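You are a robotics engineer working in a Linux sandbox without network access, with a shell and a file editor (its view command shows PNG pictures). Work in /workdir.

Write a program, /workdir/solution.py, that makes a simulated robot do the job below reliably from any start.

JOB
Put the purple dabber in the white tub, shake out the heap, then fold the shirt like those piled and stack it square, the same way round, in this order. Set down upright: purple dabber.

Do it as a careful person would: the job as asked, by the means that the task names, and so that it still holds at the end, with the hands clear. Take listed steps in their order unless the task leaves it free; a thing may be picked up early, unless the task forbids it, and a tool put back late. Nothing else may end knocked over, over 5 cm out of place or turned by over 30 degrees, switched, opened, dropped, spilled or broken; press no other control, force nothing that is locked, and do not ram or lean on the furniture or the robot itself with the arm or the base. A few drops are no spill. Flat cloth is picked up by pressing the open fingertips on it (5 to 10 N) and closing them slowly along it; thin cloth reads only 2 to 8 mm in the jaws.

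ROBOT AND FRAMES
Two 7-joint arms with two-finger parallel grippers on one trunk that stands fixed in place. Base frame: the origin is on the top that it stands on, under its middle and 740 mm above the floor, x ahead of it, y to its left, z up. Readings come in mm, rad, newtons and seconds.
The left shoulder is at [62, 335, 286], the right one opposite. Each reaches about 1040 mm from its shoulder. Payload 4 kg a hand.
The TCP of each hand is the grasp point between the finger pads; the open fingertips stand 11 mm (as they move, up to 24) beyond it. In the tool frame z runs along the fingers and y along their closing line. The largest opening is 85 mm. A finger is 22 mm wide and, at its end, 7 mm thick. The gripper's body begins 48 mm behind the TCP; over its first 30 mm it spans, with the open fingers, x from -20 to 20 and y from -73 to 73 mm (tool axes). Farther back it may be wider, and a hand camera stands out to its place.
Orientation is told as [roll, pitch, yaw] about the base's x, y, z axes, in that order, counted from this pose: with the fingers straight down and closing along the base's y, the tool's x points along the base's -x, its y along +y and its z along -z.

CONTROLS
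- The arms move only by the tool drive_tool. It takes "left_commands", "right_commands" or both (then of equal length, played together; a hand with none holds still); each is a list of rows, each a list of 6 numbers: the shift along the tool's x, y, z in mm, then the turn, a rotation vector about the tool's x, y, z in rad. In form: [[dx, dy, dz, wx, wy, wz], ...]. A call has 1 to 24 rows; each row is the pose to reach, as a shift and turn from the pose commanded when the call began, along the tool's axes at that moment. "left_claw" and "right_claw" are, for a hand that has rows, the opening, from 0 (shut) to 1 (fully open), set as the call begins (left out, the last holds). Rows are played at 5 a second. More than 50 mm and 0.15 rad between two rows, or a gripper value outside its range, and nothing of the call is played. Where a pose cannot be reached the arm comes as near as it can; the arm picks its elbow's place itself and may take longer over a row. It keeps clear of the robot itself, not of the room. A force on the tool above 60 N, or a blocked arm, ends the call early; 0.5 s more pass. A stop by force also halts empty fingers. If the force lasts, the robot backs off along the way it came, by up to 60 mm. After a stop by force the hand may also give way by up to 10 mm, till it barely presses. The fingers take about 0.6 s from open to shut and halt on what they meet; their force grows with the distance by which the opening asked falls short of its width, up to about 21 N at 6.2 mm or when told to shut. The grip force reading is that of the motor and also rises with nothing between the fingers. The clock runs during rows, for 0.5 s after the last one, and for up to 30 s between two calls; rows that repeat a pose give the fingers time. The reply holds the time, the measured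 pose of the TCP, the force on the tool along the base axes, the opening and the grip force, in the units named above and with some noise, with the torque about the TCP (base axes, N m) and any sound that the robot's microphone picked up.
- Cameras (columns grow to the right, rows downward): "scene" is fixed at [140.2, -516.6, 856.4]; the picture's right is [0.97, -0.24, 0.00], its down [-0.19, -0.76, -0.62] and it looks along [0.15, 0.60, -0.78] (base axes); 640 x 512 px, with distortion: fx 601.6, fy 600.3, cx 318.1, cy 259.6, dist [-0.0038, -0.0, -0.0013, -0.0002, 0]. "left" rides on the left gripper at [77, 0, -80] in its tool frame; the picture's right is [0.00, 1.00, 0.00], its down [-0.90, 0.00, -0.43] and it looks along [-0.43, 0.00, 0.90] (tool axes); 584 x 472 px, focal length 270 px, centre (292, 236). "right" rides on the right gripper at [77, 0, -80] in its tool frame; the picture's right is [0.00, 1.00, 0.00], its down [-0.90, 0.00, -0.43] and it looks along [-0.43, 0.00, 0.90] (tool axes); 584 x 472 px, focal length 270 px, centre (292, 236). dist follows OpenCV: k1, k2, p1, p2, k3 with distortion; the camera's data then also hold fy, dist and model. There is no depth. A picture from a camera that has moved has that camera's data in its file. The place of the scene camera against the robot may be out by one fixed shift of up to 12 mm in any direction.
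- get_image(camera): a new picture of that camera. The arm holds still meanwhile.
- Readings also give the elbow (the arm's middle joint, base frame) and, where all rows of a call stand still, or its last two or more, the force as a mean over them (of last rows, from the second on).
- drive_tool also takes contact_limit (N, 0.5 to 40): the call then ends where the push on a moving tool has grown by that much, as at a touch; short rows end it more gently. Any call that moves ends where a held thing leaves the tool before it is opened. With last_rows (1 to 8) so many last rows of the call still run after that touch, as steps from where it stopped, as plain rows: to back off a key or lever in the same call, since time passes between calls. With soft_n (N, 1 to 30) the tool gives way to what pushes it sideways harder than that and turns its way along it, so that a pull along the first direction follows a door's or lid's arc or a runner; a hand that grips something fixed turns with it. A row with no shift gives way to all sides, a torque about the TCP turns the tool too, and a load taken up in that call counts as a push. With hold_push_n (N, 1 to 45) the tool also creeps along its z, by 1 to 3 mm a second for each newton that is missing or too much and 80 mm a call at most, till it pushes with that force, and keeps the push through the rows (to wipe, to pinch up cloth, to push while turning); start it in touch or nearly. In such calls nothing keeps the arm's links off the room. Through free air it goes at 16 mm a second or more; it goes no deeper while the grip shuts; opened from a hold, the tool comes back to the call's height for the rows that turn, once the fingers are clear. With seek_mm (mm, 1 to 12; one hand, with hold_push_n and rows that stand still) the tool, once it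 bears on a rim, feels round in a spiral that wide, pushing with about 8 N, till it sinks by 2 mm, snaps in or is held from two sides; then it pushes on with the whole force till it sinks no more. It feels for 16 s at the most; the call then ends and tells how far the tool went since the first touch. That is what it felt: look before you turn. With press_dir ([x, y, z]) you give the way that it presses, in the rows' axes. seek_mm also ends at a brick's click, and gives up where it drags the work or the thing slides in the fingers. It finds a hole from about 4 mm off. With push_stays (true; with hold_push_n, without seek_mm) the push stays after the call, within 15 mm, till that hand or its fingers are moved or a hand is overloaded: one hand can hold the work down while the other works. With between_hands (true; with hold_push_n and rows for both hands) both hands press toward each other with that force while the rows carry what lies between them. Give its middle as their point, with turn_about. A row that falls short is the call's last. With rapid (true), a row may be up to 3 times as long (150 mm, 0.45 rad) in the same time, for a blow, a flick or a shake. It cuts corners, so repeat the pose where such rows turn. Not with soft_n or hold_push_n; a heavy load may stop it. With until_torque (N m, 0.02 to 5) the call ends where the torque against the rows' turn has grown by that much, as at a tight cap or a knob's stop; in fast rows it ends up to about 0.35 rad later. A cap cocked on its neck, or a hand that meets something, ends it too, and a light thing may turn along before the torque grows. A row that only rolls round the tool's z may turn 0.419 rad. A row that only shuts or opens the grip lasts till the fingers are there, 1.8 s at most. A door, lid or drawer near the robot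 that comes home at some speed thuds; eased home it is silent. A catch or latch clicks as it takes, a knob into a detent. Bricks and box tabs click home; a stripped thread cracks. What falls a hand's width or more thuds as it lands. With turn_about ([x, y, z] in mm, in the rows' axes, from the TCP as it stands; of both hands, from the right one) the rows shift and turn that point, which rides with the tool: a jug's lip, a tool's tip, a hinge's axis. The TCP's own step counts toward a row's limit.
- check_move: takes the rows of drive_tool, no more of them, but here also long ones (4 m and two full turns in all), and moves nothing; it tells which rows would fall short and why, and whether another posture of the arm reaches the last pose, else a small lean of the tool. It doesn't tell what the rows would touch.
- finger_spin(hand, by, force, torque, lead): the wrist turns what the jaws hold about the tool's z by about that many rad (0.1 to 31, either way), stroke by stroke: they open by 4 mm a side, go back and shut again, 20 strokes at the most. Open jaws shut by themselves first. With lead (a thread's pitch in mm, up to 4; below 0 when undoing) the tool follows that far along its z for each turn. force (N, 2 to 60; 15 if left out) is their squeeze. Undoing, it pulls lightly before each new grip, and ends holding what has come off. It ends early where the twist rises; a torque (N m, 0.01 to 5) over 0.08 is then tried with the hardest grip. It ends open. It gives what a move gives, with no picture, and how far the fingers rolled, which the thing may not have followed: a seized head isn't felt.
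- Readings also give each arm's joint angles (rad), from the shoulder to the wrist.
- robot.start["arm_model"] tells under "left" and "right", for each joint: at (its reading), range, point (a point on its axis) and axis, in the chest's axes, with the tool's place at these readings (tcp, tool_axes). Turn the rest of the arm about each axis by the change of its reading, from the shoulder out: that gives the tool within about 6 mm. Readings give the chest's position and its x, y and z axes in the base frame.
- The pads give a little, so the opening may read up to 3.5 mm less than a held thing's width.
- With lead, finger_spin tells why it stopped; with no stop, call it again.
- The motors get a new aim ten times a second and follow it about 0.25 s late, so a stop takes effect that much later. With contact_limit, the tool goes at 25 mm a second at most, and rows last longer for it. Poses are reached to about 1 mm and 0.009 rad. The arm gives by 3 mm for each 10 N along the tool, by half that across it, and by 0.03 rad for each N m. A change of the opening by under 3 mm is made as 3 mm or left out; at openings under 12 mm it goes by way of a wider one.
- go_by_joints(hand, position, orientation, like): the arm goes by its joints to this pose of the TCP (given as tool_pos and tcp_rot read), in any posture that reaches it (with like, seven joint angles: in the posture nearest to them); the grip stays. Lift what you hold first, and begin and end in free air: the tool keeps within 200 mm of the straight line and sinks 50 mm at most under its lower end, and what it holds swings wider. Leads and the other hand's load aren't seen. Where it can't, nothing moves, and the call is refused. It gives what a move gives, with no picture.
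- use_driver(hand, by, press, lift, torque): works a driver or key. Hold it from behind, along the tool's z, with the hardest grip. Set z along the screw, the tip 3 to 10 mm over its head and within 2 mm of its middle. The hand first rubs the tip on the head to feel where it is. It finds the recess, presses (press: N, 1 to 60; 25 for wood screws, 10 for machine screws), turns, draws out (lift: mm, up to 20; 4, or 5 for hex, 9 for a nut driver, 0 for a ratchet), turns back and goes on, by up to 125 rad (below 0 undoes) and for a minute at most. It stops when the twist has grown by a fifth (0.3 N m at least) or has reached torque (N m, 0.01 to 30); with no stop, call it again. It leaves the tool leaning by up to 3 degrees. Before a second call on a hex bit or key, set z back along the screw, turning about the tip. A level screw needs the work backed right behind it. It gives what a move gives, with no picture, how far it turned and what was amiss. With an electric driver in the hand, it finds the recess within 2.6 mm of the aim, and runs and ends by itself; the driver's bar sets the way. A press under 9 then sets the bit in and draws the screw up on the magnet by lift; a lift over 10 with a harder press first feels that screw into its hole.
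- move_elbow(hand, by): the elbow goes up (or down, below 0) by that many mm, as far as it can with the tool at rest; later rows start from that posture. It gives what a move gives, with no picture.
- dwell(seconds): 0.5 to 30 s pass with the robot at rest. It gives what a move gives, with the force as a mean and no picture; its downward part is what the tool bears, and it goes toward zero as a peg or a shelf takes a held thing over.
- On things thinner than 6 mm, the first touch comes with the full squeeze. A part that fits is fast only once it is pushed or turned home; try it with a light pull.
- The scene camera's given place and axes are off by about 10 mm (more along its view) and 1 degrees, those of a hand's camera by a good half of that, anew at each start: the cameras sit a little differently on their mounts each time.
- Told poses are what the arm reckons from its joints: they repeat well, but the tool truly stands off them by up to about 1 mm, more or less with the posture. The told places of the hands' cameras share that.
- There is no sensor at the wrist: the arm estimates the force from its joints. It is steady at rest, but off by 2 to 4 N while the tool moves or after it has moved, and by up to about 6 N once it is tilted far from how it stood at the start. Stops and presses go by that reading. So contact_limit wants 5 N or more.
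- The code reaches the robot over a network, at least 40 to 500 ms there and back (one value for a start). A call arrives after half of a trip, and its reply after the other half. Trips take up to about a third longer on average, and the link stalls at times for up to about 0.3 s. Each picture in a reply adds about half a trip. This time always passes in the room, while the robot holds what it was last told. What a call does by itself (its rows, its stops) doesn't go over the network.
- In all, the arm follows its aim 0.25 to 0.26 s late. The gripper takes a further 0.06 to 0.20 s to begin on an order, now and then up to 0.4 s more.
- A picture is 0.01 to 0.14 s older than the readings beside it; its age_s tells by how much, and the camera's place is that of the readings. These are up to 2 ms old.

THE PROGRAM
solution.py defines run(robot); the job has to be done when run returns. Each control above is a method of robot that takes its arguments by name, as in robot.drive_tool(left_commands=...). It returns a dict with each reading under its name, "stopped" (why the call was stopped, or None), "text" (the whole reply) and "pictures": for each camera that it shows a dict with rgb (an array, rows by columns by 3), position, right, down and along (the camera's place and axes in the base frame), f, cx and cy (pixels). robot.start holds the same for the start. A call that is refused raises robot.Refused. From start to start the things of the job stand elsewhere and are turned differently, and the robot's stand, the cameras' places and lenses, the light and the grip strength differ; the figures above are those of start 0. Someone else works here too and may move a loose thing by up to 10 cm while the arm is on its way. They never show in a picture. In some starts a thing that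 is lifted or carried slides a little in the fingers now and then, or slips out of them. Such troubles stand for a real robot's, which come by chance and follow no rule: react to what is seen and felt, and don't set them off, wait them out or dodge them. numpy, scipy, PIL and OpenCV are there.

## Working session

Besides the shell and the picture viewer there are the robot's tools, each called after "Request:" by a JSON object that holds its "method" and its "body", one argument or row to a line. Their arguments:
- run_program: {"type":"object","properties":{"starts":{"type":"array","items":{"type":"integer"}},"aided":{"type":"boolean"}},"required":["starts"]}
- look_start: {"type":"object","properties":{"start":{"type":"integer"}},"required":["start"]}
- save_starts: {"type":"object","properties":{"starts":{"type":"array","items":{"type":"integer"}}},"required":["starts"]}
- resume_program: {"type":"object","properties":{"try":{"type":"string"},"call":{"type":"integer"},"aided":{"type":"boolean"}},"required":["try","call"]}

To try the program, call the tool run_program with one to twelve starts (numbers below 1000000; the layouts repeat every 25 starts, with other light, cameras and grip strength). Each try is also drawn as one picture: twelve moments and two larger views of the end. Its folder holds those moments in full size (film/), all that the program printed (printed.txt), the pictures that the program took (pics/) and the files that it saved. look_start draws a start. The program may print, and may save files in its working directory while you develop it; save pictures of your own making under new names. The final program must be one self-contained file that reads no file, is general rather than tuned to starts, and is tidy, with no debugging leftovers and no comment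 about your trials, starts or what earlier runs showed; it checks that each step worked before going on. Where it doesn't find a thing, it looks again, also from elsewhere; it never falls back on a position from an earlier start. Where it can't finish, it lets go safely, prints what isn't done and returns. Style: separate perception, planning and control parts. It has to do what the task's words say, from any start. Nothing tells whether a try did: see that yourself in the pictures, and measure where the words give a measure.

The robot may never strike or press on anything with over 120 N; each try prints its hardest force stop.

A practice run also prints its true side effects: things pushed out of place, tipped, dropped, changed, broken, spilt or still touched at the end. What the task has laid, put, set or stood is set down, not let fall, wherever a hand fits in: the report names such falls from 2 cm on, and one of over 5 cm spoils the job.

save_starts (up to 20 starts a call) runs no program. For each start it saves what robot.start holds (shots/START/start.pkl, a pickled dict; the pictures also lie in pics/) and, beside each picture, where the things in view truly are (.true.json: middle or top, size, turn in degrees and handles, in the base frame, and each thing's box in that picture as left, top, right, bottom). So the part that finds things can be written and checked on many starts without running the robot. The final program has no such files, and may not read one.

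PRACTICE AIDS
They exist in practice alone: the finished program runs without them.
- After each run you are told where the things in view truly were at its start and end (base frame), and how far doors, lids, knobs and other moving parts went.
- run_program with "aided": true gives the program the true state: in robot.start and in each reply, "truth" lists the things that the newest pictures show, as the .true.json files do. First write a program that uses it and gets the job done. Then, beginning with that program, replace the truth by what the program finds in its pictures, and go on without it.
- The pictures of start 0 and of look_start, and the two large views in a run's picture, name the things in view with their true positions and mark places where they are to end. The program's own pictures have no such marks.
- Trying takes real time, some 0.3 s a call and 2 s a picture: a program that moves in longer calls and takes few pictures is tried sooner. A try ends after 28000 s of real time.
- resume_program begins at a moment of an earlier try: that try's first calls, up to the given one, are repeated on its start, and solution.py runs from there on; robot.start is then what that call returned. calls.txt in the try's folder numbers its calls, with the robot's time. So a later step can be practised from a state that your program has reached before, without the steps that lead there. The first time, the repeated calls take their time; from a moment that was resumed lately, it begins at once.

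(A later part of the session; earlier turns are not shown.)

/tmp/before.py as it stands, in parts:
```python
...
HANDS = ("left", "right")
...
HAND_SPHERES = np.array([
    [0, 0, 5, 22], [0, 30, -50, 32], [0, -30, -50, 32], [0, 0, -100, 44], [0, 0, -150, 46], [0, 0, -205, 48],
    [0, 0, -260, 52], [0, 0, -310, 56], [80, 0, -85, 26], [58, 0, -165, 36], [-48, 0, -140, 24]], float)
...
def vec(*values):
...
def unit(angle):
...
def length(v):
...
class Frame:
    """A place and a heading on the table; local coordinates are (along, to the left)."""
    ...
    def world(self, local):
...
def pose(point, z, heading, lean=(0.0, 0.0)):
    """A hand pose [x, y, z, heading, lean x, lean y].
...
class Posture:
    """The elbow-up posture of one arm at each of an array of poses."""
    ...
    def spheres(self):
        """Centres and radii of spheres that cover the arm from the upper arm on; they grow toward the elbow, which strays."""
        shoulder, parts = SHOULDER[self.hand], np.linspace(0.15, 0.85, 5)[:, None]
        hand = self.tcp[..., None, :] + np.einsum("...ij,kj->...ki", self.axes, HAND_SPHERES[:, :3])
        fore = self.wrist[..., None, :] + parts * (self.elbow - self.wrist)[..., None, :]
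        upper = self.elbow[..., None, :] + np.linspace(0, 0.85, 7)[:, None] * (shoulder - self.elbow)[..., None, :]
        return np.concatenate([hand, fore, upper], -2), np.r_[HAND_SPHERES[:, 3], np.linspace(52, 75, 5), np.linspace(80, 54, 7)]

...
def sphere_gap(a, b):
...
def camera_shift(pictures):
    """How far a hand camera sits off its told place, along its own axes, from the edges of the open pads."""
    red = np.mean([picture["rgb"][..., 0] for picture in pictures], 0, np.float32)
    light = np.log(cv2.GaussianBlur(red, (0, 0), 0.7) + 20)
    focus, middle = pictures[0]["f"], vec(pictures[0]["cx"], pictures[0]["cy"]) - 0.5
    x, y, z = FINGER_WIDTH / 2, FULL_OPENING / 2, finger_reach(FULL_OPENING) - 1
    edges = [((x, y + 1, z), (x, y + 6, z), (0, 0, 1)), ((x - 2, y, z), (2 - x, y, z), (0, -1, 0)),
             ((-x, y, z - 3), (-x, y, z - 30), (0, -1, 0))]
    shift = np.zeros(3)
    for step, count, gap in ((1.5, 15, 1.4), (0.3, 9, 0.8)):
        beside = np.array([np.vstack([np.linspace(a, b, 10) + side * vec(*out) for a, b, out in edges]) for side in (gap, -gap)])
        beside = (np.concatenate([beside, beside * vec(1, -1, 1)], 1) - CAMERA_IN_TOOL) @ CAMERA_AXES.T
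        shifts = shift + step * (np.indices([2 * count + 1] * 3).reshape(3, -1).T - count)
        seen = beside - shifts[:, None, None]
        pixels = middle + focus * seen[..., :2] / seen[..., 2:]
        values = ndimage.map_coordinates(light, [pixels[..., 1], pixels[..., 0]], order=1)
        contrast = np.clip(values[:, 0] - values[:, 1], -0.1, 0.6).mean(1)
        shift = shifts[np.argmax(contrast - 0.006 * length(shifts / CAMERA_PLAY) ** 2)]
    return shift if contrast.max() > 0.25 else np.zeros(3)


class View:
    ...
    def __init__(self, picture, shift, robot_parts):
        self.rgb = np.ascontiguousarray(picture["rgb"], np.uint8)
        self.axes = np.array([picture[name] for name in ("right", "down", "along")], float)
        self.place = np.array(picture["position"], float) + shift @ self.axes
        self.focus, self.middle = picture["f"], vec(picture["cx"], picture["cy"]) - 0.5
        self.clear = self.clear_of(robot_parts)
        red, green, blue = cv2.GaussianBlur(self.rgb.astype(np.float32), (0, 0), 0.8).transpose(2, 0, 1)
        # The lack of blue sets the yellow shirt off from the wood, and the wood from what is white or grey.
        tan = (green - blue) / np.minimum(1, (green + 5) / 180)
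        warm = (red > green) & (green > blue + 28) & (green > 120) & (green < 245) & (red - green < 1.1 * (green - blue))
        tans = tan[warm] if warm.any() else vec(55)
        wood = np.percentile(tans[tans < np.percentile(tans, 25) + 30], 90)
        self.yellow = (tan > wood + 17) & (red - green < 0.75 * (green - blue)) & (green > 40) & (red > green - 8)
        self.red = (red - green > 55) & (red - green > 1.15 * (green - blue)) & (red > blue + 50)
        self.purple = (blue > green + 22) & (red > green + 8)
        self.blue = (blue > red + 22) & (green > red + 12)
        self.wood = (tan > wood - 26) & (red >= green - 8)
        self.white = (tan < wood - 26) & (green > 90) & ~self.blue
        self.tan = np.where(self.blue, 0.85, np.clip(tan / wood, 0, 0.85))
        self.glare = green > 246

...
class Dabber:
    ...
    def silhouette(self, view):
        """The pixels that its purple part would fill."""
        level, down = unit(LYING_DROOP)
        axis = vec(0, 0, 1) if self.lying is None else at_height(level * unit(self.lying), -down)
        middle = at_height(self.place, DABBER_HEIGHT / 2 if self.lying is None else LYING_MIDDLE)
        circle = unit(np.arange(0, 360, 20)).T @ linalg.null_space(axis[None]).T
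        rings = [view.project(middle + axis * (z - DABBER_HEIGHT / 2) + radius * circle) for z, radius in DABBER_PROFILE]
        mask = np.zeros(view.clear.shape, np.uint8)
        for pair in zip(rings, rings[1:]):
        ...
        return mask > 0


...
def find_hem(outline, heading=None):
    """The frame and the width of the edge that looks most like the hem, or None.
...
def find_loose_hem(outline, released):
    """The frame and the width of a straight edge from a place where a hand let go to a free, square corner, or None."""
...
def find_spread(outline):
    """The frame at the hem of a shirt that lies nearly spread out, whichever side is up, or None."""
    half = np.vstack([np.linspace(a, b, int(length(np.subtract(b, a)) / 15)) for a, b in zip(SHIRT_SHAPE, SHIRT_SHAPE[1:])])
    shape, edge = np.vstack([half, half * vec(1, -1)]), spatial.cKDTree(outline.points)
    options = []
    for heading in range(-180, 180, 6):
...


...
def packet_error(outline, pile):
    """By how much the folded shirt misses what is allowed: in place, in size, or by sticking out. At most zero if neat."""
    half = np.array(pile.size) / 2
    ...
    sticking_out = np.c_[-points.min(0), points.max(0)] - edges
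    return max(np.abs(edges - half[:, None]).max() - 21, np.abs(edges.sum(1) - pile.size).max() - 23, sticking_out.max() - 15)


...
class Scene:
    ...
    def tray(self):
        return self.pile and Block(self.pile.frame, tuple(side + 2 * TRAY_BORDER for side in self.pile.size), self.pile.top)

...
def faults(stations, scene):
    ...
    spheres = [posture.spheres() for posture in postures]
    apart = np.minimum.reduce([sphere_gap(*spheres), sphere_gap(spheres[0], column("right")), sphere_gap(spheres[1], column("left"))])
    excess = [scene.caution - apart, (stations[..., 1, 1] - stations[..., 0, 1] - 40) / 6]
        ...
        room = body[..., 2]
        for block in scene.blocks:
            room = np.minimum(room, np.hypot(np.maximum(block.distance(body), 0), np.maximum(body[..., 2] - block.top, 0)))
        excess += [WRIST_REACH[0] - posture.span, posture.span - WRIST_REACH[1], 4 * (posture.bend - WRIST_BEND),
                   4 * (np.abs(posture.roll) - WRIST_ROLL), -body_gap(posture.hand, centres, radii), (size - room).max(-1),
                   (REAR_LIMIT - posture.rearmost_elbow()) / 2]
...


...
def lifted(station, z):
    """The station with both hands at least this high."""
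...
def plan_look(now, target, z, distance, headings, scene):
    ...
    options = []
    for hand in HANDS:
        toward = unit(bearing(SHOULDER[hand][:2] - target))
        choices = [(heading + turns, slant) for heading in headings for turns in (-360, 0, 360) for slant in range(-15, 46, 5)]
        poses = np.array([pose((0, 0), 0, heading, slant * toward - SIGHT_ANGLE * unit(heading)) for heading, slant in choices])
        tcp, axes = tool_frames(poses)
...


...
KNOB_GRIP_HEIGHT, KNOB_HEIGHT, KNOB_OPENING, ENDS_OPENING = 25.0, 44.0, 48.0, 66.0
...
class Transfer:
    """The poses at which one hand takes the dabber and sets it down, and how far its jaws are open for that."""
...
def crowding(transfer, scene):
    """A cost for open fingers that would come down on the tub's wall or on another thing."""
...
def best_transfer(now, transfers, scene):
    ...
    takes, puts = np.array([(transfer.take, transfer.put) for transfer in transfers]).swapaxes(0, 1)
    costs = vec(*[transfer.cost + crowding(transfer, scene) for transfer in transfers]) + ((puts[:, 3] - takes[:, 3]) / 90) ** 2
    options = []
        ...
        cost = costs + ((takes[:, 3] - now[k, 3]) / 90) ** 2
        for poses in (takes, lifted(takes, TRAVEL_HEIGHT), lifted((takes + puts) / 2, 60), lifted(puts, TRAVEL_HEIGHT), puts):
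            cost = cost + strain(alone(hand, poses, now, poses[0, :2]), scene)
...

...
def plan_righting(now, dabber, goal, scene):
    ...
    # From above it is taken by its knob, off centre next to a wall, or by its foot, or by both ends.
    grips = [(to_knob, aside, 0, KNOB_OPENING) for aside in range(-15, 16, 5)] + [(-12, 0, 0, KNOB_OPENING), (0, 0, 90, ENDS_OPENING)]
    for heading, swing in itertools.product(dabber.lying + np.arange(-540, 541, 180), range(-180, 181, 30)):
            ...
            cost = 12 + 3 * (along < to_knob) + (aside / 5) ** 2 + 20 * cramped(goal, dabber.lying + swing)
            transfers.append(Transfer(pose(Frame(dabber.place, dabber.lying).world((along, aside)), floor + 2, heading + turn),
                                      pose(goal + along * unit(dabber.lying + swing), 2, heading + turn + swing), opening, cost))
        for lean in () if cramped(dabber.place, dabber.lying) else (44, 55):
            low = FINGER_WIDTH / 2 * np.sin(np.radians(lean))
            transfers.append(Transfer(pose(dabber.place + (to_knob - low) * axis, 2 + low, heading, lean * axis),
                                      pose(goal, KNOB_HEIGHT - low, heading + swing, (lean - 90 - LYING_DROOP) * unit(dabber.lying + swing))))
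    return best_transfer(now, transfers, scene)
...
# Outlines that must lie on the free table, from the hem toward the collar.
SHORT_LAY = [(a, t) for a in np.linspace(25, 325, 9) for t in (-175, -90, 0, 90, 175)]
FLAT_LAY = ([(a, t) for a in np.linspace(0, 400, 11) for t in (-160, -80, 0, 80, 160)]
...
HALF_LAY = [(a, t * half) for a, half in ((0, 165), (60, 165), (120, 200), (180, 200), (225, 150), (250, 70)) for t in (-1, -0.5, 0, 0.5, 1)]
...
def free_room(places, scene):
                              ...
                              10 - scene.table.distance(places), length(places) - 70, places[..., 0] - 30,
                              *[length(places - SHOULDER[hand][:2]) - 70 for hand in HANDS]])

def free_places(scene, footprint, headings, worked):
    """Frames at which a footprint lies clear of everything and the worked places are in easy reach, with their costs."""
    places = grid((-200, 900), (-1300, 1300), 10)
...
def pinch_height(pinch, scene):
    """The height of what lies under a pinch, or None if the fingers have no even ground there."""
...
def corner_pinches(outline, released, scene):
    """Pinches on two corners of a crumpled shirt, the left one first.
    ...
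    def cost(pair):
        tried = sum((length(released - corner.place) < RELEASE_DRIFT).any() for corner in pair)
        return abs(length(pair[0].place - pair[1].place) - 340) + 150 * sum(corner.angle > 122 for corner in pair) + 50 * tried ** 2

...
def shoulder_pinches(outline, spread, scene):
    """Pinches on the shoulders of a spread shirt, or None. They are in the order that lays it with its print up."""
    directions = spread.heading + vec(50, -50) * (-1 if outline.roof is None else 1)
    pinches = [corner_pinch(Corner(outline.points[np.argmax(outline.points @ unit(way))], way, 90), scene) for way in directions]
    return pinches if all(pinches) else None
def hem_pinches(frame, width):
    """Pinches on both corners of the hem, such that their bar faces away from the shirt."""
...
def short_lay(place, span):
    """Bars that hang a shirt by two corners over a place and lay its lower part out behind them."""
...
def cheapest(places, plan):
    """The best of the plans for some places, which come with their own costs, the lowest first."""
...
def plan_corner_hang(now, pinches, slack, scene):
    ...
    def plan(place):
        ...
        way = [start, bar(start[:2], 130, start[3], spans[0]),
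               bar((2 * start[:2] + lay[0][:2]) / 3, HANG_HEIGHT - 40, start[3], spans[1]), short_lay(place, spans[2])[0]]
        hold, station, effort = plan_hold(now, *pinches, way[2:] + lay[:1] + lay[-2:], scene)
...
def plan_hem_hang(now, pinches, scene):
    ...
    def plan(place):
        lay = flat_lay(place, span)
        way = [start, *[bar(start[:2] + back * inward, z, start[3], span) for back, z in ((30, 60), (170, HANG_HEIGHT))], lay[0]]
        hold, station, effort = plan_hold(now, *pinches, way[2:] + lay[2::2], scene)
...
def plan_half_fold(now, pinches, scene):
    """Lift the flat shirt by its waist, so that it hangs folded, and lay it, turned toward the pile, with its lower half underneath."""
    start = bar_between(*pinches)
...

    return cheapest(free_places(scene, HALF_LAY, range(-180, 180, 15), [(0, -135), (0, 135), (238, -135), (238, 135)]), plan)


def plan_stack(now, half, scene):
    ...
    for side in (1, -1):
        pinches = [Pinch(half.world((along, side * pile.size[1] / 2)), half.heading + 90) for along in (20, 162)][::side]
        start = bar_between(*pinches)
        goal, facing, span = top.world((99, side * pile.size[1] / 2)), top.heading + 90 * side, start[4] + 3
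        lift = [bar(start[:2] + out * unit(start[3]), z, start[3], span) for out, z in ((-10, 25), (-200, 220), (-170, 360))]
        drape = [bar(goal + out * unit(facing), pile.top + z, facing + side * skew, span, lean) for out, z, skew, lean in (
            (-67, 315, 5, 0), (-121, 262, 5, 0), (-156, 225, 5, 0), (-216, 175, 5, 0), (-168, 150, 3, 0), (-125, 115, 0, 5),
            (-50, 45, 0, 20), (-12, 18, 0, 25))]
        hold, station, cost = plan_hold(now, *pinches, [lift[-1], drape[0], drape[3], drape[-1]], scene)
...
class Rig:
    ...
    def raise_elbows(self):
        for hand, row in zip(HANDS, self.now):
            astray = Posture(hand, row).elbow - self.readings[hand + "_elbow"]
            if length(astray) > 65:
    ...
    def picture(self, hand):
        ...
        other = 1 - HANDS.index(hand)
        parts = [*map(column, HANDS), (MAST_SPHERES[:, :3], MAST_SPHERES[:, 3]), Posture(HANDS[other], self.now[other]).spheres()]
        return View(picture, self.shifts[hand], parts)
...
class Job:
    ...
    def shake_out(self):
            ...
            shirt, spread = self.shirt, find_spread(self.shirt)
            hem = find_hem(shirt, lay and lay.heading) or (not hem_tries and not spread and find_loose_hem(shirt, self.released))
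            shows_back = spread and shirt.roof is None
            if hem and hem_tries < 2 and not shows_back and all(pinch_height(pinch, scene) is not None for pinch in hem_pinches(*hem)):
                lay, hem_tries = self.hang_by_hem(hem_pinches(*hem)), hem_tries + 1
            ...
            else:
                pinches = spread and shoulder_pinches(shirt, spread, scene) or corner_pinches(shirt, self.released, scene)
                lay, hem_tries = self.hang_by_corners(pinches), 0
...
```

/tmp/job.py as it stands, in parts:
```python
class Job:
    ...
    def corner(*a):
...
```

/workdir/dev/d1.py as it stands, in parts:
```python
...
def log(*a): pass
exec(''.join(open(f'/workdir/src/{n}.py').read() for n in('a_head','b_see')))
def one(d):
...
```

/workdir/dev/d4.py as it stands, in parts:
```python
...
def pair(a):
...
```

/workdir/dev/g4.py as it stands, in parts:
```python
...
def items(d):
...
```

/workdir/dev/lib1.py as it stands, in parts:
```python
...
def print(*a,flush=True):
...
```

```bash
cd /workdir && cat > /tmp/wrap.py <<'E'
# (file, line, text before which to break)
B=[('a_head',174,None),('b_see',56,'for side in (gap'),('b_see',79,None),('b_see',198,'for z, radius in'),('b_see',346,'for a, b in zip('),
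('b_see',400,'sticking_out.max()'),('c_plan',30,'self.pile.top)'),('c_plan',41,'sphere_gap(spheres[1], column'),('c_plan',47,'np.maximum(body[..., 2]'),
('c_plan',49,'(size - room)'),('c_plan',148,'for heading in headings'),('c_plan',149,'for heading, slant in'),('c_plan',177,'for block in scene'),
('c_plan',184,None),('c_plan',188,'lifted(puts, TRAVEL'),('c_plan',216,None),('c_plan',220,None),('c_plan',221,None),('c_plan',225,'(lean - 90 -'),
('c_plan',247,'for t in (-1'),('c_plan',388,None),('c_plan',400,'for way in directions'),('c_plan',449,'short_lay(place, spans[2])'),
('c_plan',471,'for back, z in'),('c_plan',513,None),('c_plan',525,'for along in (20'),('c_plan',528,'for out, z in'),
('d_act',27,'for hand in HANDS'),('d_act',73,'- self.readings'),('d_act',145,'Posture(HANDS[other]')]
F={n:open(f'src/{n}.py').read().split('\n') for n in('a_head','b_see','c_plan','d_act','e_job')}
for n,k,at in B:
    if at is None: continue
    l=F[n][k-1]; i=l.index(at); st=[]
    for j,c in enumerate(l[:i]):
        if c in '([': st.append(j)
        if c in ')]': st.pop()
    ind=st[-1]+1 if st else len(l)-len(l.lstrip())
    F[n][k-1]=l[:i].rstrip()+'\n'+' '*ind+l[i:]
S={n:'\n'.join(v) for n,v in F.items()}
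def R(n,a,b):
    assert S[n].count(a)==1,(n,a); S[n]=S[n].replace(a,b)
R('a_head','"""Centres and radii of spheres that cover the arm from the upper arm on; they grow toward the elbow, which strays."""','"""Centres and radii of spheres that cover the moving arm; they grow toward the elbow, which strays."""')
R('a_head','return np.concatenate([hand, fore, upper], -2), np.r_[HAND_SPHERES[:, 3], np.linspace(52, 75, 5), np.linspace(80, 54, 7)]','return (np.concatenate([hand, fore, upper], -2),\n                np.r_[HAND_SPHERES[:, 3], np.linspace(52, 75, 5), np.linspace(80, 54, 7)])')
R('b_see','warm = (red > green) & (green > blue + 28) & (green > 120) & (green < 245) & (red - green < 1.1 * (green - blue))','warm = ((red > green) & (green > blue + 28) & (green > 120) & (green < 245)\n                & (red - green < 1.1 * (green - blue)))')
R('b_see','"""By how much the folded shirt misses what is allowed: in place, in size, or by sticking out. At most zero if neat."""','"""By how much the folded shirt is too far off in place, in size, or by sticking out; at most zero if neat."""')
R('c_plan','costs = vec(*[transfer.cost + crowding(transfer, scene) for transfer in transfers]) + ((puts[:, 3] - takes[:, 3]) / 90) ** 2','costs = (vec(*[transfer.cost + crowding(transfer, scene) for transfer in transfers])\n             + ((puts[:, 3] - takes[:, 3]) / 90) ** 2)')
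R('c_plan','grips = [(to_knob, aside, 0, KNOB_OPENING) for aside in range(-15, 16, 5)] + [(-12, 0, 0, KNOB_OPENING), (0, 0, 90, ENDS_OPENING)]','grips = ([(to_knob, aside, 0, KNOB_OPENING) for aside in range(-15, 16, 5)]\n             + [(-12, 0, 0, KNOB_OPENING), (0, 0, 90, ENDS_OPENING)])')
R('c_plan','''transfers.append(Transfer(pose(Frame(dabber.place, dabber.lying).world((along, aside)), floor + 2, heading + turn),
                                      pose(goal + along * unit(dabber.lying + swing), 2, heading + turn + swing), opening, cost))''','''transfers.append(Transfer(
                pose(Frame(dabber.place, dabber.lying).world((along, aside)), floor + 2, heading + turn),
                pose(goal + along * unit(dabber.lying + swing), 2, heading + turn + swing), opening, cost))''')
R('c_plan','"""Frames at which a footprint lies clear of everything and the worked places are in easy reach, with their costs."""','"""Costs and frames at which a footprint lies clear of everything and the worked places are in easy reach."""')
R('c_plan','return abs(length(pair[0].place - pair[1].place) - 340) + 150 * sum(corner.angle > 122 for corner in pair) + 50 * tried ** 2','return (abs(length(pair[0].place - pair[1].place) - 340) + 150 * sum(corner.angle > 122 for corner in pair)\n                + 50 * tried ** 2)')
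R('c_plan','"""Lift the flat shirt by its waist, so that it hangs folded, and lay it, turned toward the pile, with its lower half underneath."""','"""Lift the flat shirt by its waist, so that it hangs folded, and lay it by the pile, lower half underneath."""')
R('c_plan','return cheapest(free_places(scene, HALF_LAY, range(-180, 180, 15), [(0, -135), (0, 135), (238, -135), (238, 135)]), plan)','return cheapest(free_places(scene, HALF_LAY, range(-180, 180, 15),\n                                [(0, -135), (0, 135), (238, -135), (238, 135)]), plan)')
R('c_plan','''pile.top + z, facing + side * skew, span, lean) for out, z, skew, lean in (
            (-67, 315, 5, 0), (-121, 262, 5, 0), (-156, 225, 5, 0), (-216, 175, 5, 0), (-168, 150, 3, 0), (-125, 115, 0, 5),
            (-50, 45, 0, 20), (-12, 18, 0, 25))]''','''pile.top + z, facing + side * skew, span, lean)
                 for out, z, skew, lean in ((-67, 315, 5, 0), (-121, 262, 5, 0), (-156, 225, 5, 0), (-216, 175, 5, 0),
                                            (-168, 150, 3, 0), (-125, 115, 0, 5), (-50, 45, 0, 20), (-12, 18, 0, 25))]''')
R('e_job','hem = find_hem(shirt, lay and lay.heading) or (not hem_tries and not spread and find_loose_hem(shirt, self.released))','hem = (find_hem(shirt, lay and lay.heading)\n                   or (not hem_tries and not spread and find_loose_hem(shirt, self.released)))')
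R('e_job','if hem and hem_tries < 2 and not shows_back and all(pinch_height(pinch, scene) is not None for pinch in hem_pinches(*hem)):','if (hem and hem_tries < 2 and not shows_back\n                    and all(pinch_height(pinch, scene) is not None for pinch in hem_pinches(*hem))):')
R('e_job','pinches = spread and shoulder_pinches(shirt, spread, scene) or corner_pinches(shirt, self.released, scene)','pinches = ((spread and shoulder_pinches(shirt, spread, scene))\n                           or corner_pinches(shirt, self.released, scene))')
for n,s in S.items(): open(f'src/{n}.py','w').write(s)
E
python3 /tmp/wrap.py && bash dev/build.sh src/e_job.py nolog && awk 'length>120{print FILENAME":"FNR": "$0}' solution.py; python3 - <<'E'
import ast
def d(p):
    t=ast.parse(open(p).read())
    for n in ast.walk(t):
        if isinstance(n,(ast.FunctionDef,ast.ClassDef,ast.Module)) and ast.get_docstring(n): n.body[0].value.value=''
    return ast.dump(t)
print('same tree:',d('/tmp/before.py')==d('/workdir/solution.py'))
E
diff /tmp/before.py solution.py | grep '^>' | head -90; cp -r src src_v7; cp solution.py dev/sol.py; md5sum solution.py
```

```text
same tree: True
13d92f583ca6f6921169d18966a02249  solution.py
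Traceback (most recent call last):
  File "/tmp/wrap.py", line 15, in <module>
    if c in ')]': st.pop()
                  ~~~~~~^^
IndexError: pop from empty list
```

```bash
cd /workdir && rm -r src_v7 && sed -i "s/if c in ')\]': st.pop()/if c in ')]' and st: st.pop()/" /tmp/wrap.py && python3 /tmp/wrap.py && sed -i 's/^                   for hand in HANDS\]$/                  for hand in HANDS]/' src/d_act.py && bash dev/build.sh src/e_job.py nolog && awk 'length>120{print FILENAME":"FNR": "$0}' solution.py; python3 - <<'E'
import ast
def d(p):
    t=ast.parse(open(p).read())
    for n in ast.walk(t):
        if isinstance(n,(ast.FunctionDef,ast.ClassDef,ast.Module)) and ast.get_docstring(n): n.body[0].value.value=''
    return ast.dump(t)
print('same tree:',d('/tmp/before.py')==d('/workdir/solution.py'))
E
diff /tmp/before.py solution.py | grep '^>' | head -100; cp -r src src_v7; cp solution.py dev/sol.py; md5sum solution.py
```

```text
same tree: True
>         """Centres and radii of spheres that cover the moving arm; they grow toward the elbow, which strays."""
>         return (np.concatenate([hand, fore, upper], -2),
>                 np.r_[HAND_SPHERES[:, 3], np.linspace(52, 75, 5), np.linspace(80, 54, 7)])
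>         beside = np.array([np.vstack([np.linspace(a, b, 10) + side * vec(*out) for a, b, out in edges])
>                            for side in (gap, -gap)])
>         warm = ((red > green) & (green > blue + 28) & (green > 120) & (green < 245)
>                 & (red - green < 1.1 * (green - blue)))
>         rings = [view.project(middle + axis * (z - DABBER_HEIGHT / 2) + radius * circle)
>                  for z, radius in DABBER_PROFILE]
>     half = np.vstack([np.linspace(a, b, int(length(np.subtract(b, a)) / 15))
>                       for a, b in zip(SHIRT_SHAPE, SHIRT_SHAPE[1:])])
>     """By how much the folded shirt is too far off in place, in size, or by sticking out; at most zero if neat."""
>     return max(np.abs(edges - half[:, None]).max() - 21, np.abs(edges.sum(1) - pile.size).max() - 23,
>                sticking_out.max() - 15)
>         return self.pile and Block(self.pile.frame, tuple(side + 2 * TRAY_BORDER for side in self.pile.size),
>                                    self.pile.top)
>     apart = np.minimum.reduce([sphere_gap(*spheres), sphere_gap(spheres[0], column("right")),
>                                sphere_gap(spheres[1], column("left"))])
>             room = np.minimum(room, np.hypot(np.maximum(block.distance(body), 0),
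>                                              np.maximum(body[..., 2] - block.top, 0)))
>                    4 * (np.abs(posture.roll) - WRIST_ROLL), -body_gap(posture.hand, centres, radii),
>                    (size - room).max(-1),
>         choices = [(heading + turns, slant)
>                    for heading in headings for turns in (-360, 0, 360) for slant in range(-15, 46, 5)]
>         poses = np.array([pose((0, 0), 0, heading, slant * toward - SIGHT_ANGLE * unit(heading))
>                           for heading, slant in choices])
>     room = np.min([-3 - block.distance(tips) if inside and block is scene.tub else block.distance(tips)
>                    for block in scene.blocks], 0)
>     costs = (vec(*[transfer.cost + crowding(transfer, scene) for transfer in transfers])
>              + ((puts[:, 3] - takes[:, 3]) / 90) ** 2)
>         for poses in (takes, lifted(takes, TRAVEL_HEIGHT), lifted((takes + puts) / 2, 60),
>                       lifted(puts, TRAVEL_HEIGHT), puts):
>     grips = ([(to_knob, aside, 0, KNOB_OPENING) for aside in range(-15, 16, 5)]
>              + [(-12, 0, 0, KNOB_OPENING), (0, 0, 90, ENDS_OPENING)])
>             transfers.append(Transfer(
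>                 pose(Frame(dabber.place, dabber.lying).world((along, aside)), floor + 2, heading + turn),
>                 pose(goal + along * unit(dabber.lying + swing), 2, heading + turn + swing), opening, cost))
>                                       pose(goal, KNOB_HEIGHT - low, heading + swing,
>                                            (lean - 90 - LYING_DROOP) * unit(dabber.lying + swing))))
> HALF_LAY = [(a, t * half) for a, half in ((0, 165), (60, 165), (120, 200), (180, 200), (225, 150), (250, 70))
>             for t in (-1, -0.5, 0, 0.5, 1)]
>     """Costs and frames at which a footprint lies clear of everything and the worked places are in easy reach."""
>         return (abs(length(pair[0].place - pair[1].place) - 340) + 150 * sum(corner.angle > 122 for corner in pair)
>                 + 50 * tried ** 2)
>     pinches = [corner_pinch(Corner(outline.points[np.argmax(outline.points @ unit(way))], way, 90), scene)
>                for way in directions]
>                bar((2 * start[:2] + lay[0][:2]) / 3, HANG_HEIGHT - 40, start[3], spans[1]),
>                short_lay(place, spans[2])[0]]
>         way = [start, *[bar(start[:2] + back * inward, z, start[3], span)
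>                         for back, z in ((30, 60), (170, HANG_HEIGHT))], lay[0]]
>     """Lift the flat shirt by its waist, so that it hangs folded, and lay it by the pile, lower half underneath."""
>     return cheapest(free_places(scene, HALF_LAY, range(-180, 180, 15),
>                                 [(0, -135), (0, 135), (238, -135), (238, 135)]), plan)
>         pinches = [Pinch(half.world((along, side * pile.size[1] / 2)), half.heading + 90)
>                    for along in (20, 162)][::side]
>         lift = [bar(start[:2] + out * unit(start[3]), z, start[3], span)
>                 for out, z in ((-10, 25), (-200, 220), (-170, 360))]
>         drape = [bar(goal + out * unit(facing), pile.top + z, facing + side * skew, span, lean)
>                  for out, z, skew, lean in ((-67, 315, 5, 0), (-121, 262, 5, 0), (-156, 225, 5, 0), (-216, 175, 5, 0),
>                                             (-168, 150, 3, 0), (-125, 115, 0, 5), (-50, 45, 0, 20), (-12, 18, 0, 25))]
>                    Rotation.from_euler("xyz", self.readings[hand + "_tcp_rot"]).as_matrix() @ TOOL_AT_ZERO)
>                   for hand in HANDS]
>             astray = np.degrees(np.abs(vec(*Posture(hand, self.now[k]).joints())
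>                                        - self.readings[hand + "_joint angles"]))
>         parts = [*map(column, HANDS), (MAST_SPHERES[:, :3], MAST_SPHERES[:, 3]),
>                  Posture(HANDS[other], self.now[other]).spheres()]
>             hem = (find_hem(shirt, lay and lay.heading)
>                    or (not hem_tries and not spread and find_loose_hem(shirt, self.released)))
>             if (hem and hem_tries < 2 and not shows_back
>                     and all(pinch_height(pinch, scene) is not None for pinch in hem_pinches(*hem))):
>                 pinches = ((spread and shoulder_pinches(shirt, spread, scene))
>                            or corner_pinches(shirt, self.released, scene))
63930370d90a775110303b6a167e8566  solution.py
```

Request:
{"method": "run_program", "body": {
  "starts": [175,176,177,178,179,180,181,182,183,184,185,186]
}}

```text
start 175: the program ran to its end; ended at 324 s after 115 calls; force stops 0; side effects: none; picture: runs/040_start175/film.png
truly, at the start (base frame, mm): purple dabber middle [426.0, 232.0, 25.0], turned 113.0 degrees; dabber tub top [441.0, -231.0, 4.0], turned 102.0 degrees; yellow painting shirt middle [246.0, -223.0, 32.0], its own corners (two of the hem, then the upper outer ends) [[242.0, -174.0, 1.0], [267.0, -235.0, 1.0], [298.0, -294.0, 1.0], [184.0, -185.0, 1.0]], the middle of its top edge [270.0, -257.0, 34.0], 19% lying open; orange dabber middle [405.0, -207.0, 29.0], turned 102.0 degrees; white tub middle [441.0, -231.0, 20.0], turned 102.0 degrees
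truly, at the end (base frame, mm): purple dabber middle [454.0, -241.0, 29.0], turned 96.0 degrees; dabber tub top [441.0, -231.0, 4.0], turned 102.0 degrees; yellow painting shirt middle [311.0, 433.0, 58.0], its own corners (two of the hem, then the upper outer ends) [[231.0, 375.0, 47.0], [236.0, 424.0, 49.0], [280.0, 439.0, 54.0], [298.0, 461.0, 66.0]], the middle of its top edge [206.0, 388.0, 48.0], 29% lying open; orange dabber middle [405.0, -207.0, 29.0], turned 102.0 degrees; white tub middle [441.0, -231.0, 20.0], turned 102.0 degrees; folded blue painting shirt middle [301.0, 432.0, 35.0], turned 107.0 degrees; folded red painting shirt middle [294.0, 428.0, 14.0], turned 106.0 degrees; shirt tray middle [298.0, 430.0, 7.0], turned 107.0 degrees

start 176: the program ran to its end; ended at 292 s after 107 calls; force stops 0; side effects: none; picture: runs/040_start176/film.png
truly, at the start (base frame, mm): purple dabber middle [442.0, 99.0, 25.0], turned 70.0 degrees; dabber tub top [460.0, -304.0, 4.0], turned 111.0 degrees; yellow painting shirt middle [232.0, -318.0, 32.0], its own corners (two of the hem, then the upper outer ends) [[254.0, -274.0, 1.0], [244.0, -339.0, 1.0], [238.0, -405.0, 1.0], [199.0, -252.0, 1.0]], the middle of its top edge [234.0, -359.0, 34.0], 19% lying open; orange dabber middle [420.0, -286.0, 29.0], turned 111.0 degrees; white tub middle [460.0, -304.0, 20.0], turned 111.0 degrees
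truly, at the end (base frame, mm): purple dabber middle [478.0, -312.0, 29.0], turned 61.0 degrees; dabber tub top [460.0, -304.0, 4.0], turned 111.0 degrees; yellow painting shirt middle [385.0, 307.0, 58.0], its own corners (two of the hem, then the upper outer ends) [[305.0, 292.0, 47.0], [336.0, 355.0, 60.0], [374.0, 278.0, 62.0], [349.0, 290.0, 46.0]], the middle of its top edge [266.0, 314.0, 47.0], 30% lying open; folded blue painting shirt middle [372.0, 306.0, 35.0], turned 90.0 degrees; orange dabber middle [420.0, -286.0, 29.0], turned 111.0 degrees; folded red painting shirt middle [366.0, 306.0, 14.0], turned 89.0 degrees; white tub middle [460.0, -304.0, 20.0], turned 111.0 degrees; shirt tray middle [369.0, 304.0, 7.0], turned 89.0 degrees

start 177: the program ran to its end; ended at 305 s after 116 calls; force stops 0; side effects: none; picture: runs/040_start177/film.png
truly, at the start (base frame, mm): purple dabber middle [435.0, 203.0, 25.0], turned 84.0 degrees; dabber tub top [386.0, -290.0, 4.0], turned 96.0 degrees; yellow painting shirt middle [204.0, -195.0, 32.0], its own corners (two of the hem, then the upper outer ends) [[222.0, -150.0, 1.0], [217.0, -215.0, 1.0], [217.0, -282.0, 1.0], [166.0, -132.0, 1.0]], the middle of its top edge [209.0, -236.0, 34.0], 19% lying open; white tub middle [386.0, -290.0, 20.0], turned 96.0 degrees; orange dabber middle [352.0, -263.0, 29.0], turned 96.0 degrees
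truly, at the end (base frame, mm): purple dabber middle [397.0, -302.0, 29.0], turned 62.0 degrees; dabber tub top [386.0, -290.0, 4.0], turned 96.0 degrees; yellow painting shirt middle [328.0, 412.0, 59.0], its own corners (two of the hem, then the upper outer ends) [[255.0, 367.0, 47.0], [248.0, 409.0, 47.0], [324.0, 400.0, 46.0], [310.0, 405.0, 59.0]], the middle of its top edge [222.0, 383.0, 52.0], 29% lying open; orange dabber middle [352.0, -263.0, 29.0], turned 96.0 degrees; folded blue painting shirt middle [321.0, 409.0, 35.0], turned 103.0 degrees; white tub middle [386.0, -290.0, 20.0], turned 96.0 degrees; folded red painting shirt middle [314.0, 401.0, 14.0], turned 102.0 degrees; shirt tray middle [319.0, 407.0, 7.0], turned 103.0 degrees

start 178: the program ran to its end; ended at 292 s after 106 calls; force stops 0; side effects: none; picture: runs/040_start178/film.png
truly, at the start (base frame, mm): purple dabber middle [463.0, 230.0, 25.0], turned 85.0 degrees; dabber tub top [454.0, -260.0, 4.0], turned 120.0 degrees; yellow painting shirt middle [197.0, -120.0, 32.0], its own corners (two of the hem, then the upper outer ends) [[225.0, -80.0, 1.0], [207.0, -143.0, 1.0], [193.0, -208.0, 1.0], [173.0, -51.0, 1.0]], the middle of its top edge [194.0, -162.0, 34.0], 19% lying open; orange dabber middle [412.0, -248.0, 29.0], turned 120.0 degrees; white tub middle [454.0, -260.0, 20.0], turned 120.0 degrees
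truly, at the end (base frame, mm): purple dabber middle [472.0, -261.0, 29.0], turned 80.0 degrees; dabber tub top [454.0, -260.0, 4.0], turned 120.0 degrees; yellow painting shirt middle [387.0, 399.0, 57.0], its own corners (two of the hem, then the upper outer ends) [[284.0, 365.0, 47.0], [312.0, 418.0, 47.0], [375.0, 389.0, 47.0], [366.0, 431.0, 55.0]], the middle of its top edge [273.0, 396.0, 53.0], 28% lying open; orange dabber middle [412.0, -248.0, 29.0], turned 120.0 degrees; white tub middle [454.0, -260.0, 20.0], turned 120.0 degrees; shirt tray middle [382.0, 394.0, 7.0], turned 88.0 degrees

start 179: the program ran to its end; ended at 278 s after 111 calls; force stops 0; side effects: none; picture: runs/040_start179/film.png
truly, at the start (base frame, mm): purple dabber middle [434.0, -284.0, 25.0], turned 106.0 degrees; dabber tub top [446.0, -738.0, 4.0], turned 68.0 degrees; yellow painting shirt middle [229.0, -641.0, 32.0], its own corners (two of the hem, then the upper outer ends) [[246.0, -595.0, 1.0], [243.0, -661.0, 1.0], [244.0, -727.0, 1.0], [189.0, -579.0, 1.0]], the middle of its top edge [235.0, -682.0, 34.0], 19% lying open; folded blue painting shirt middle [348.0, -67.0, 35.0], turned 117.0 degrees; folded red painting shirt middle [343.0, -66.0, 14.0], turned 116.0 degrees; orange dabber middle [429.0, -697.0, 29.0], turned 68.0 degrees; shirt tray middle [346.0, -70.0, 7.0], turned 116.0 degrees; white tub middle [446.0, -738.0, 20.0], turned 68.0 degrees
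truly, at the end (base frame, mm): purple dabber middle [451.0, -753.0, 29.0], turned 67.0 degrees; dabber tub top [446.0, -738.0, 4.0], turned 68.0 degrees; yellow painting shirt middle [361.0, -69.0, 59.0], its own corners (two of the hem, then the upper outer ends) [[280.0, -159.0, 47.0], [285.0, -111.0, 47.0], [322.0, -46.0, 47.0], [349.0, -69.0, 69.0]], the middle of its top edge [259.0, -105.0, 62.0], 28% lying open

start 180: the program ran to its end; ended at 301 s after 109 calls; force stops 0; side effects: none; picture: runs/040_start180/film.png
truly, at the start (base frame, mm): purple dabber middle [441.0, 229.0, 25.0], turned 95.0 degrees; dabber tub top [449.0, -309.0, 4.0], turned 114.0 degrees; yellow painting shirt middle [204.0, -189.0, 32.0], its own corners (two of the hem, then the upper outer ends) [[228.0, -147.0, 1.0], [215.0, -211.0, 1.0], [207.0, -278.0, 1.0], [174.0, -123.0, 1.0]], the middle of its top edge [204.0, -231.0, 34.0], 19% lying open; white tub middle [449.0, -309.0, 20.0], turned 114.0 degrees; orange dabber middle [408.0, -293.0, 29.0], turned 114.0 degrees
truly, at the end (base frame, mm): purple dabber middle [463.0, -319.0, 29.0], turned 133.0 degrees; dabber tub top [449.0, -309.0, 4.0], turned 114.0 degrees; yellow painting shirt middle [323.0, 389.0, 57.0], its own corners (two of the hem, then the upper outer ends) [[233.0, 365.0, 47.0], [239.0, 432.0, 48.0], [304.0, 376.0, 62.0], [305.0, 364.0, 48.0]], the middle of its top edge [208.0, 381.0, 47.0], 29% lying open; orange dabber middle [408.0, -293.0, 29.0], turned 114.0 degrees; folded blue painting shirt middle [319.0, 387.0, 35.0], turned 89.0 degrees; white tub middle [449.0, -309.0, 20.0], turned 114.0 degrees; folded red painting shirt middle [312.0, 387.0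, 14.0], turned 88.0 degrees; shirt tray middle [316.0, 385.0, 7.0], turned 88.0 degrees

start 181: the program ran to its end; ended at 304 s after 117 calls; force stops 1, the hardest at 60 N; side effects: none; picture: runs/040_start181/film.png
truly, at the start (base frame, mm): purple dabber middle [460.0, 211.0, 25.0], turned 72.0 degrees; dabber tub top [423.0, -320.0, 4.0], turned 58.0 degrees; yellow painting shirt middle [252.0, -206.0, 32.0], its own corners (two of the hem, then the upper outer ends) [[285.0, -169.0, 1.0], [259.0, -230.0, 1.0], [237.0, -293.0, 1.0], [237.0, -135.0, 1.0]], the middle of its top edge [244.0, -247.0, 34.0], 19% lying open; white tub middle [423.0, -320.0, 20.0], turned 58.0 degrees; orange dabber middle [413.0, -277.0, 29.0], turned 58.0 degrees
truly, at the end (base frame, mm): purple dabber middle [428.0, -336.0, 29.0], turned 41.0 degrees; dabber tub top [423.0, -320.0, 4.0], turned 58.0 degrees; yellow painting shirt middle [341.0, 414.0, 58.0], its own corners (two of the hem, then the upper outer ends) [[254.0, 385.0, 48.0], [258.0, 423.0, 47.0], [333.0, 412.0, 47.0], [322.0, 413.0, 69.0]], the middle of its top edge [229.0, 408.0, 49.0], 28% lying open; orange dabber middle [413.0, -277.0, 29.0], turned 58.0 degrees; folded blue painting shirt middle [342.0, 412.0, 35.0], turned 96.0 degrees; white tub middle [423.0, -320.0, 20.0], turned 58.0 degrees; folded red painting shirt middle [333.0, 406.0, 14.0], turned 95.0 degrees; shirt tray middle [339.0, 410.0, 7.0], turned 96.0 degrees

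start 182: the program ran to its end; ended at 633 s after 262 calls; force stops 0; side effects: none; picture: runs/040_start182/film.png
truly, at the start (base frame, mm): purple dabber middle [359.0, 256.0, 25.0], turned 73.0 degrees; dabber tub top [396.0, -224.0, 4.0], turned 78.0 degrees; yellow painting shirt middle [165.0, -171.0, 32.0], its own corners (two of the hem, then the upper outer ends) [[169.0, -123.0, 1.0], [184.0, -187.0, 1.0], [204.0, -251.0, 1.0], [110.0, -123.0, 1.0]], the middle of its top edge [183.0, -209.0, 34.0], 19% lying open; orange dabber middle [373.0, -187.0, 29.0], turned 78.0 degrees; white tub middle [396.0, -224.0, 20.0], turned 78.0 degrees
truly, at the end (base frame, mm): purple dabber middle [402.0, -237.0, 29.0], turned 41.0 degrees; dabber tub top [396.0, -224.0, 4.0], turned 78.0 degrees; yellow painting shirt middle [296.0, 485.0, 56.0], its own corners (two of the hem, then the upper outer ends) [[181.0, 445.0, 57.0], [253.0, 505.0, 47.0], [291.0, 484.0, 51.0], [278.0, 509.0, 60.0]], the middle of its top edge [178.0, 499.0, 49.0], 31% lying open; orange dabber middle [373.0, -187.0, 29.0], turned 78.0 degrees; white tub middle [396.0, -224.0, 20.0], turned 78.0 degrees; folded blue painting shirt middle [283.0, 483.0, 35.0], turned 80.0 degrees

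start 183: the program ran to its end; ended at 283 s after 110 calls; force stops 0; side effects: none; picture: runs/040_start183/film.png
truly, at the start (base frame, mm): purple dabber middle [358.0, 264.0, 25.0], turned 109.0 degrees; dabber tub top [368.0, -261.0, 4.0], turned 105.0 degrees; yellow painting shirt middle [165.0, -126.0, 32.0], its own corners (two of the hem, then the upper outer ends) [[183.0, -80.0, 1.0], [179.0, -146.0, 1.0], [179.0, -213.0, 1.0], [126.0, -64.0, 1.0]], the middle of its top edge [171.0, -167.0, 34.0], 19% lying open; white tub middle [368.0, -261.0, 20.0], turned 105.0 degrees; orange dabber middle [330.0, -239.0, 29.0], turned 105.0 degrees
truly, at the end (base frame, mm): purple dabber middle [381.0, -269.0, 29.0], turned 96.0 degrees; dabber tub top [368.0, -261.0, 4.0], turned 105.0 degrees; yellow painting shirt middle [295.0, 456.0, 58.0], its own corners (two of the hem, then the upper outer ends) [[200.0, 458.0, 47.0], [210.0, 500.0, 47.0], [304.0, 453.0, 51.0], [254.0, 464.0, 63.0]], the middle of its top edge [178.0, 467.0, 50.0], 29% lying open; orange dabber middle [330.0, -239.0, 29.0], turned 105.0 degrees; white tub middle [368.0, -261.0, 20.0], turned 105.0 degrees; folded blue painting shirt middle [292.0, 460.0, 35.0], turned 83.0 degrees; folded red painting shirt middle [286.0, 466.0, 14.0], turned 82.0 degrees

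start 184: the program ran to its end; ended at 284 s after 106 calls; force stops 0; side effects: none; picture: runs/040_start184/film.png
truly, at the start (base frame, mm): purple dabber middle [385.0, 222.0, 25.0], turned 86.0 degrees; dabber tub top [399.0, -280.0, 4.0], turned 56.0 degrees; yellow painting shirt middle [198.0, -91.0, 32.0], its own corners (two of the hem, then the upper outer ends) [[214.0, -45.0, 1.0], [212.0, -110.0, 1.0], [215.0, -177.0, 1.0], [157.0, -30.0, 1.0]], the middle of its top edge [205.0, -132.0, 34.0], 19% lying open; white tub middle [399.0, -280.0, 20.0], turned 56.0 degrees; orange dabber middle [390.0, -237.0, 29.0], turned 56.0 degrees
truly, at the end (base frame, mm): purple dabber middle [404.0, -296.0, 29.0], turned 54.0 degrees; dabber tub top [399.0, -280.0, 4.0], turned 56.0 degrees; yellow painting shirt middle [323.0, 421.0, 58.0], its own corners (two of the hem, then the upper outer ends) [[239.0, 379.0, 51.0], [263.0, 437.0, 47.0], [313.0, 411.0, 46.0], [293.0, 440.0, 62.0]], the middle of its top edge [208.0, 407.0, 47.0], 30% lying open; orange dabber middle [390.0, -237.0, 29.0], turned 56.0 degrees; white tub middle [399.0, -280.0, 20.0], turned 56.0 degrees; folded blue painting shirt middle [316.0, 422.0, 35.0], turned 98.0 degrees; folded red painting shirt middle [308.0, 415.0, 14.0], turned 96.0 degrees; shirt tray middle [313.0, 419.0, 7.0], turned 97.0 degrees

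start 185: the program ran to its end; ended at 284 s after 109 calls; force stops 0; side effects: none; picture: runs/040_start185/film.png
truly, at the start (base frame, mm): purple dabber middle [419.0, -97.0, 25.0], turned 75.0 degrees; dabber tub top [396.0, -623.0, 4.0], turned 120.0 degrees; yellow painting shirt middle [248.0, -492.0, 32.0], its own corners (two of the hem, then the upper outer ends) [[280.0, -455.0, 1.0], [255.0, -516.0, 1.0], [235.0, -579.0, 1.0], [232.0, -421.0, 1.0]], the middle of its top edge [241.0, -533.0, 34.0], 19% lying open; orange dabber middle [353.0, -611.0, 29.0], turned 120.0 degrees; white tub middle [396.0, -623.0, 20.0], turned 120.0 degrees; folded blue painting shirt middle [334.0, 129.0, 35.0], turned 96.0 degrees; folded red painting shirt middle [325.0, 124.0, 14.0], turned 95.0 degrees; shirt tray middle [331.0, 127.0, 7.0], turned 95.0 degrees
truly, at the end (base frame, mm): purple dabber middle [415.0, -628.0, 29.0], turned 75.0 degrees; dabber tub top [396.0, -623.0, 4.0], turned 120.0 degrees; yellow painting shirt middle [342.0, 134.0, 58.0], its own corners (two of the hem, then the upper outer ends) [[257.0, 138.0, 47.0], [241.0, 157.0, 47.0], [338.0, 113.0, 67.0], [305.0, 113.0, 47.0]], the middle of its top edge [233.0, 121.0, 51.0], 27% lying open; folded blue painting shirt middle [334.0, 129.0, 35.0], turned 96.0 degrees; folded red painting shirt middle [325.0, 124.0, 14.0], turned 95.0 degrees

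start 186: the program ran to its end; ended at 260 s after 105 calls; force stops 0; side effects: none; picture: runs/040_start186/film.png
truly, at the start (base frame, mm): purple dabber middle [443.0, 107.0, 25.0], turned 70.0 degrees; dabber tub top [440.0, -438.0, 4.0], turned 91.0 degrees; yellow painting shirt middle [231.0, -251.0, 32.0], its own corners (two of the hem, then the upper outer ends) [[247.0, -205.0, 1.0], [245.0, -270.0, 1.0], [248.0, -337.0, 1.0], [190.0, -190.0, 1.0]], the middle of its top edge [238.0, -292.0, 34.0], 19% lying open; orange dabber middle [408.0, -407.0, 29.0], turned 91.0 degrees; white tub middle [440.0, -438.0, 20.0], turned 91.0 degrees
truly, at the end (base frame, mm): purple dabber middle [454.0, -452.0, 29.0], turned 44.0 degrees; dabber tub top [440.0, -438.0, 4.0], turned 91.0 degrees; yellow painting shirt middle [337.0, 310.0, 58.0], its own corners (two of the hem, then the upper outer ends) [[256.0, 323.0, 47.0], [265.0, 377.0, 47.0], [321.0, 294.0, 66.0], [306.0, 287.0, 46.0]], the middle of its top edge [226.0, 331.0, 54.0], 27% lying open; folded blue painting shirt middle [327.0, 307.0, 35.0], turned 77.0 degrees; orange dabber middle [408.0, -407.0, 29.0], turned 91.0 degrees; folded red painting shirt middle [322.0, 312.0, 14.0], turned 76.0 degrees; shirt tray middle [324.0, 307.0, 7.0], turned 76.0 degrees; white tub middle [440.0, -438.0, 20.0], turned 91.0 degrees
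```

```bash
cd /workdir; ls runs/040_start181; for s in $(seq 175 186); do echo -n "$s: "; cat runs/040_start$s/printed.txt; echo; done; head -c 1500 runs/040_start181/calls.txt; grep -n -i -E "stop|force" runs/040_start181/calls.txt | head; cat dev/endv.py dev/cam.py
```

```text
calls.txt
film
film.png
pics
printed.txt
solution.py
175: 
176: 
177: 
178: 
179: 
180: 
181: 
182: 
183: 
184: 
185: 
186: 
1 8.0 s go_by_joints
2 16.2 s go_by_joints
3 16.5 s get_image
4 17.2 s get_image
5 21.1 s drive_tool
6 22.9 s drive_tool
7 23.2 s get_image
8 26.9 s drive_tool
9 30.2 s drive_tool
10 30.5 s get_image
11 34.6 s drive_tool
12 34.9 s get_image
13 37.0 s drive_tool
14 39.6 s drive_tool
15 41.0 s drive_tool
16 46.3 s drive_tool
17 46.6 s get_image
18 51.2 s drive_tool
19 52.6 s drive_tool
20 54.2 s drive_tool
21 56.6 s drive_tool
22 56.9 s get_image
23 59.9 s drive_tool
24 60.1 s get_image
25 66.6 s drive_tool
26 69.4 s drive_tool
27 71.0 s drive_tool
28 72.0 s drive_tool
29 74.4 s drive_tool
30 77.6 s drive_tool
31 79.8 s drive_tool
32 80.0 s get_image
33 86.1 s drive_tool
34 88.1 s drive_tool
35 89.5 s drive_tool
36 91.8 s drive_tool
37 95.4 s drive_tool
38 98.6 s drive_tool
39 99.7 s move_elbow
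40 101.5 s move_elbow
41 102.7 s drive_tool
42 103.8 s drive_tool
43 104.8 s drive_tool
44 106.5 s drive_tool
45 107.5 s drive_tool
46 108.5 s drive_tool
47 110.8 s drive_tool
48 113.2 s drive_tool
49 115.8 s drive_tool
50 117.4 s move_elbow
51 118.8 s drive_tool
52 120.9 s drive_tool
53 123.9 s drive_tool
54 124.2 s get_image
55 132.8 s drive_tool
56 135.6 s drive_tool
57 137.1 s drive_tool
58 142.8 s drive_tool
59 145.9 s drive_tool
60 148.7 s drive_tool
61 149.8 s drive_tool
62 152.5 s drive_tool
63 155.5 s drive_tool
64 158.3 s drive_tool
65 159.7 s drive_tool
66 161.1 s drive_tool
67 163.3 s drive_tool
68 165.5 s drive_tool
69 166.9 s move_elbow
70 167.1 s get_image
71 186.1 s driveimport sys,glob,os
from montage import *
# endv.py run starts... : the last film frame, cropped round the yellow shirt
ims=[]
for s in sys.argv[2:]:
    d=f'/workdir/runs/{sys.argv[1]}_start{s}' if '_' not in s else f'/workdir/runs/{s}'
    f=sorted(glob.glob(d+'/film/*.png'))[-1]; im=cv2.imread(f)[...,::-1]
    r,g,b=im.astype(int).transpose(2,0,1)
    m=((g-b>85)&(r-g<45)).astype(np.uint8); m=cv2.morphologyEx(m,cv2.MORPH_OPEN,np.ones((5,5)))
    n,l,st,c=cv2.connectedComponentsWithStats(m)
    x,y=c[1+st[1:,4].argmax()] if n>1 else (300,150)
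    x,y=int(np.clip(x,110,im.shape[1]-110)),int(np.clip(y,90,im.shape[0]-90))
    ims.append(lab(cv2.resize(im[y-90:y+90,x-110:x+110],None,fx=2.3,fy=2.3,interpolation=cv2.INTER_CUBIC),s))
save('/workdir/viz/s.png',mont(ims,min(3,len(ims)),1))
import json,numpy as np,cv2,glob
def load(path):
    c=json.load(open(path[:-4]+'.json')); c={k:(np.array(v,float) if isinstance(v,list) else v) for k,v in c.items()}
    c['rgb']=cv2.imread(path)[...,::-1].copy(); return c
def proj(c,P):
    d=np.asarray(P,float)-c['position']; z=d@c['along']
    return np.stack([c['cx']+c['f']*(d@c['right'])/z,c['cy']+c.get('fy',c['f'])*(d@c['down'])/z],-1)
def back(c,uv,z=0):
    uv=np.asarray(uv,float); d=c['along']+(uv[...,:1]-c['cx'])/c['f']*c['right']+(uv[...,1:]-c['cy'])/c.get('fy',c['f'])*c['down']
    return c['position']+d*((z-c['position'][2])/d[...,2:])
def ortho(c,x0,x1,y0,y1,z=0,s=1.0):
    # rows: x, cols: y
    X,Y=np.meshgrid(np.arange(x0,x1,s),np.arange(y0,y1,s),indexing='ij')
    uv=proj(c,np.stack([X,Y,X*0+z],-1)).astype(np.float32)
    return cv2.remap(c['rgb'],uv[...,0],uv[...,1],cv2.INTER_CUBIC)
```

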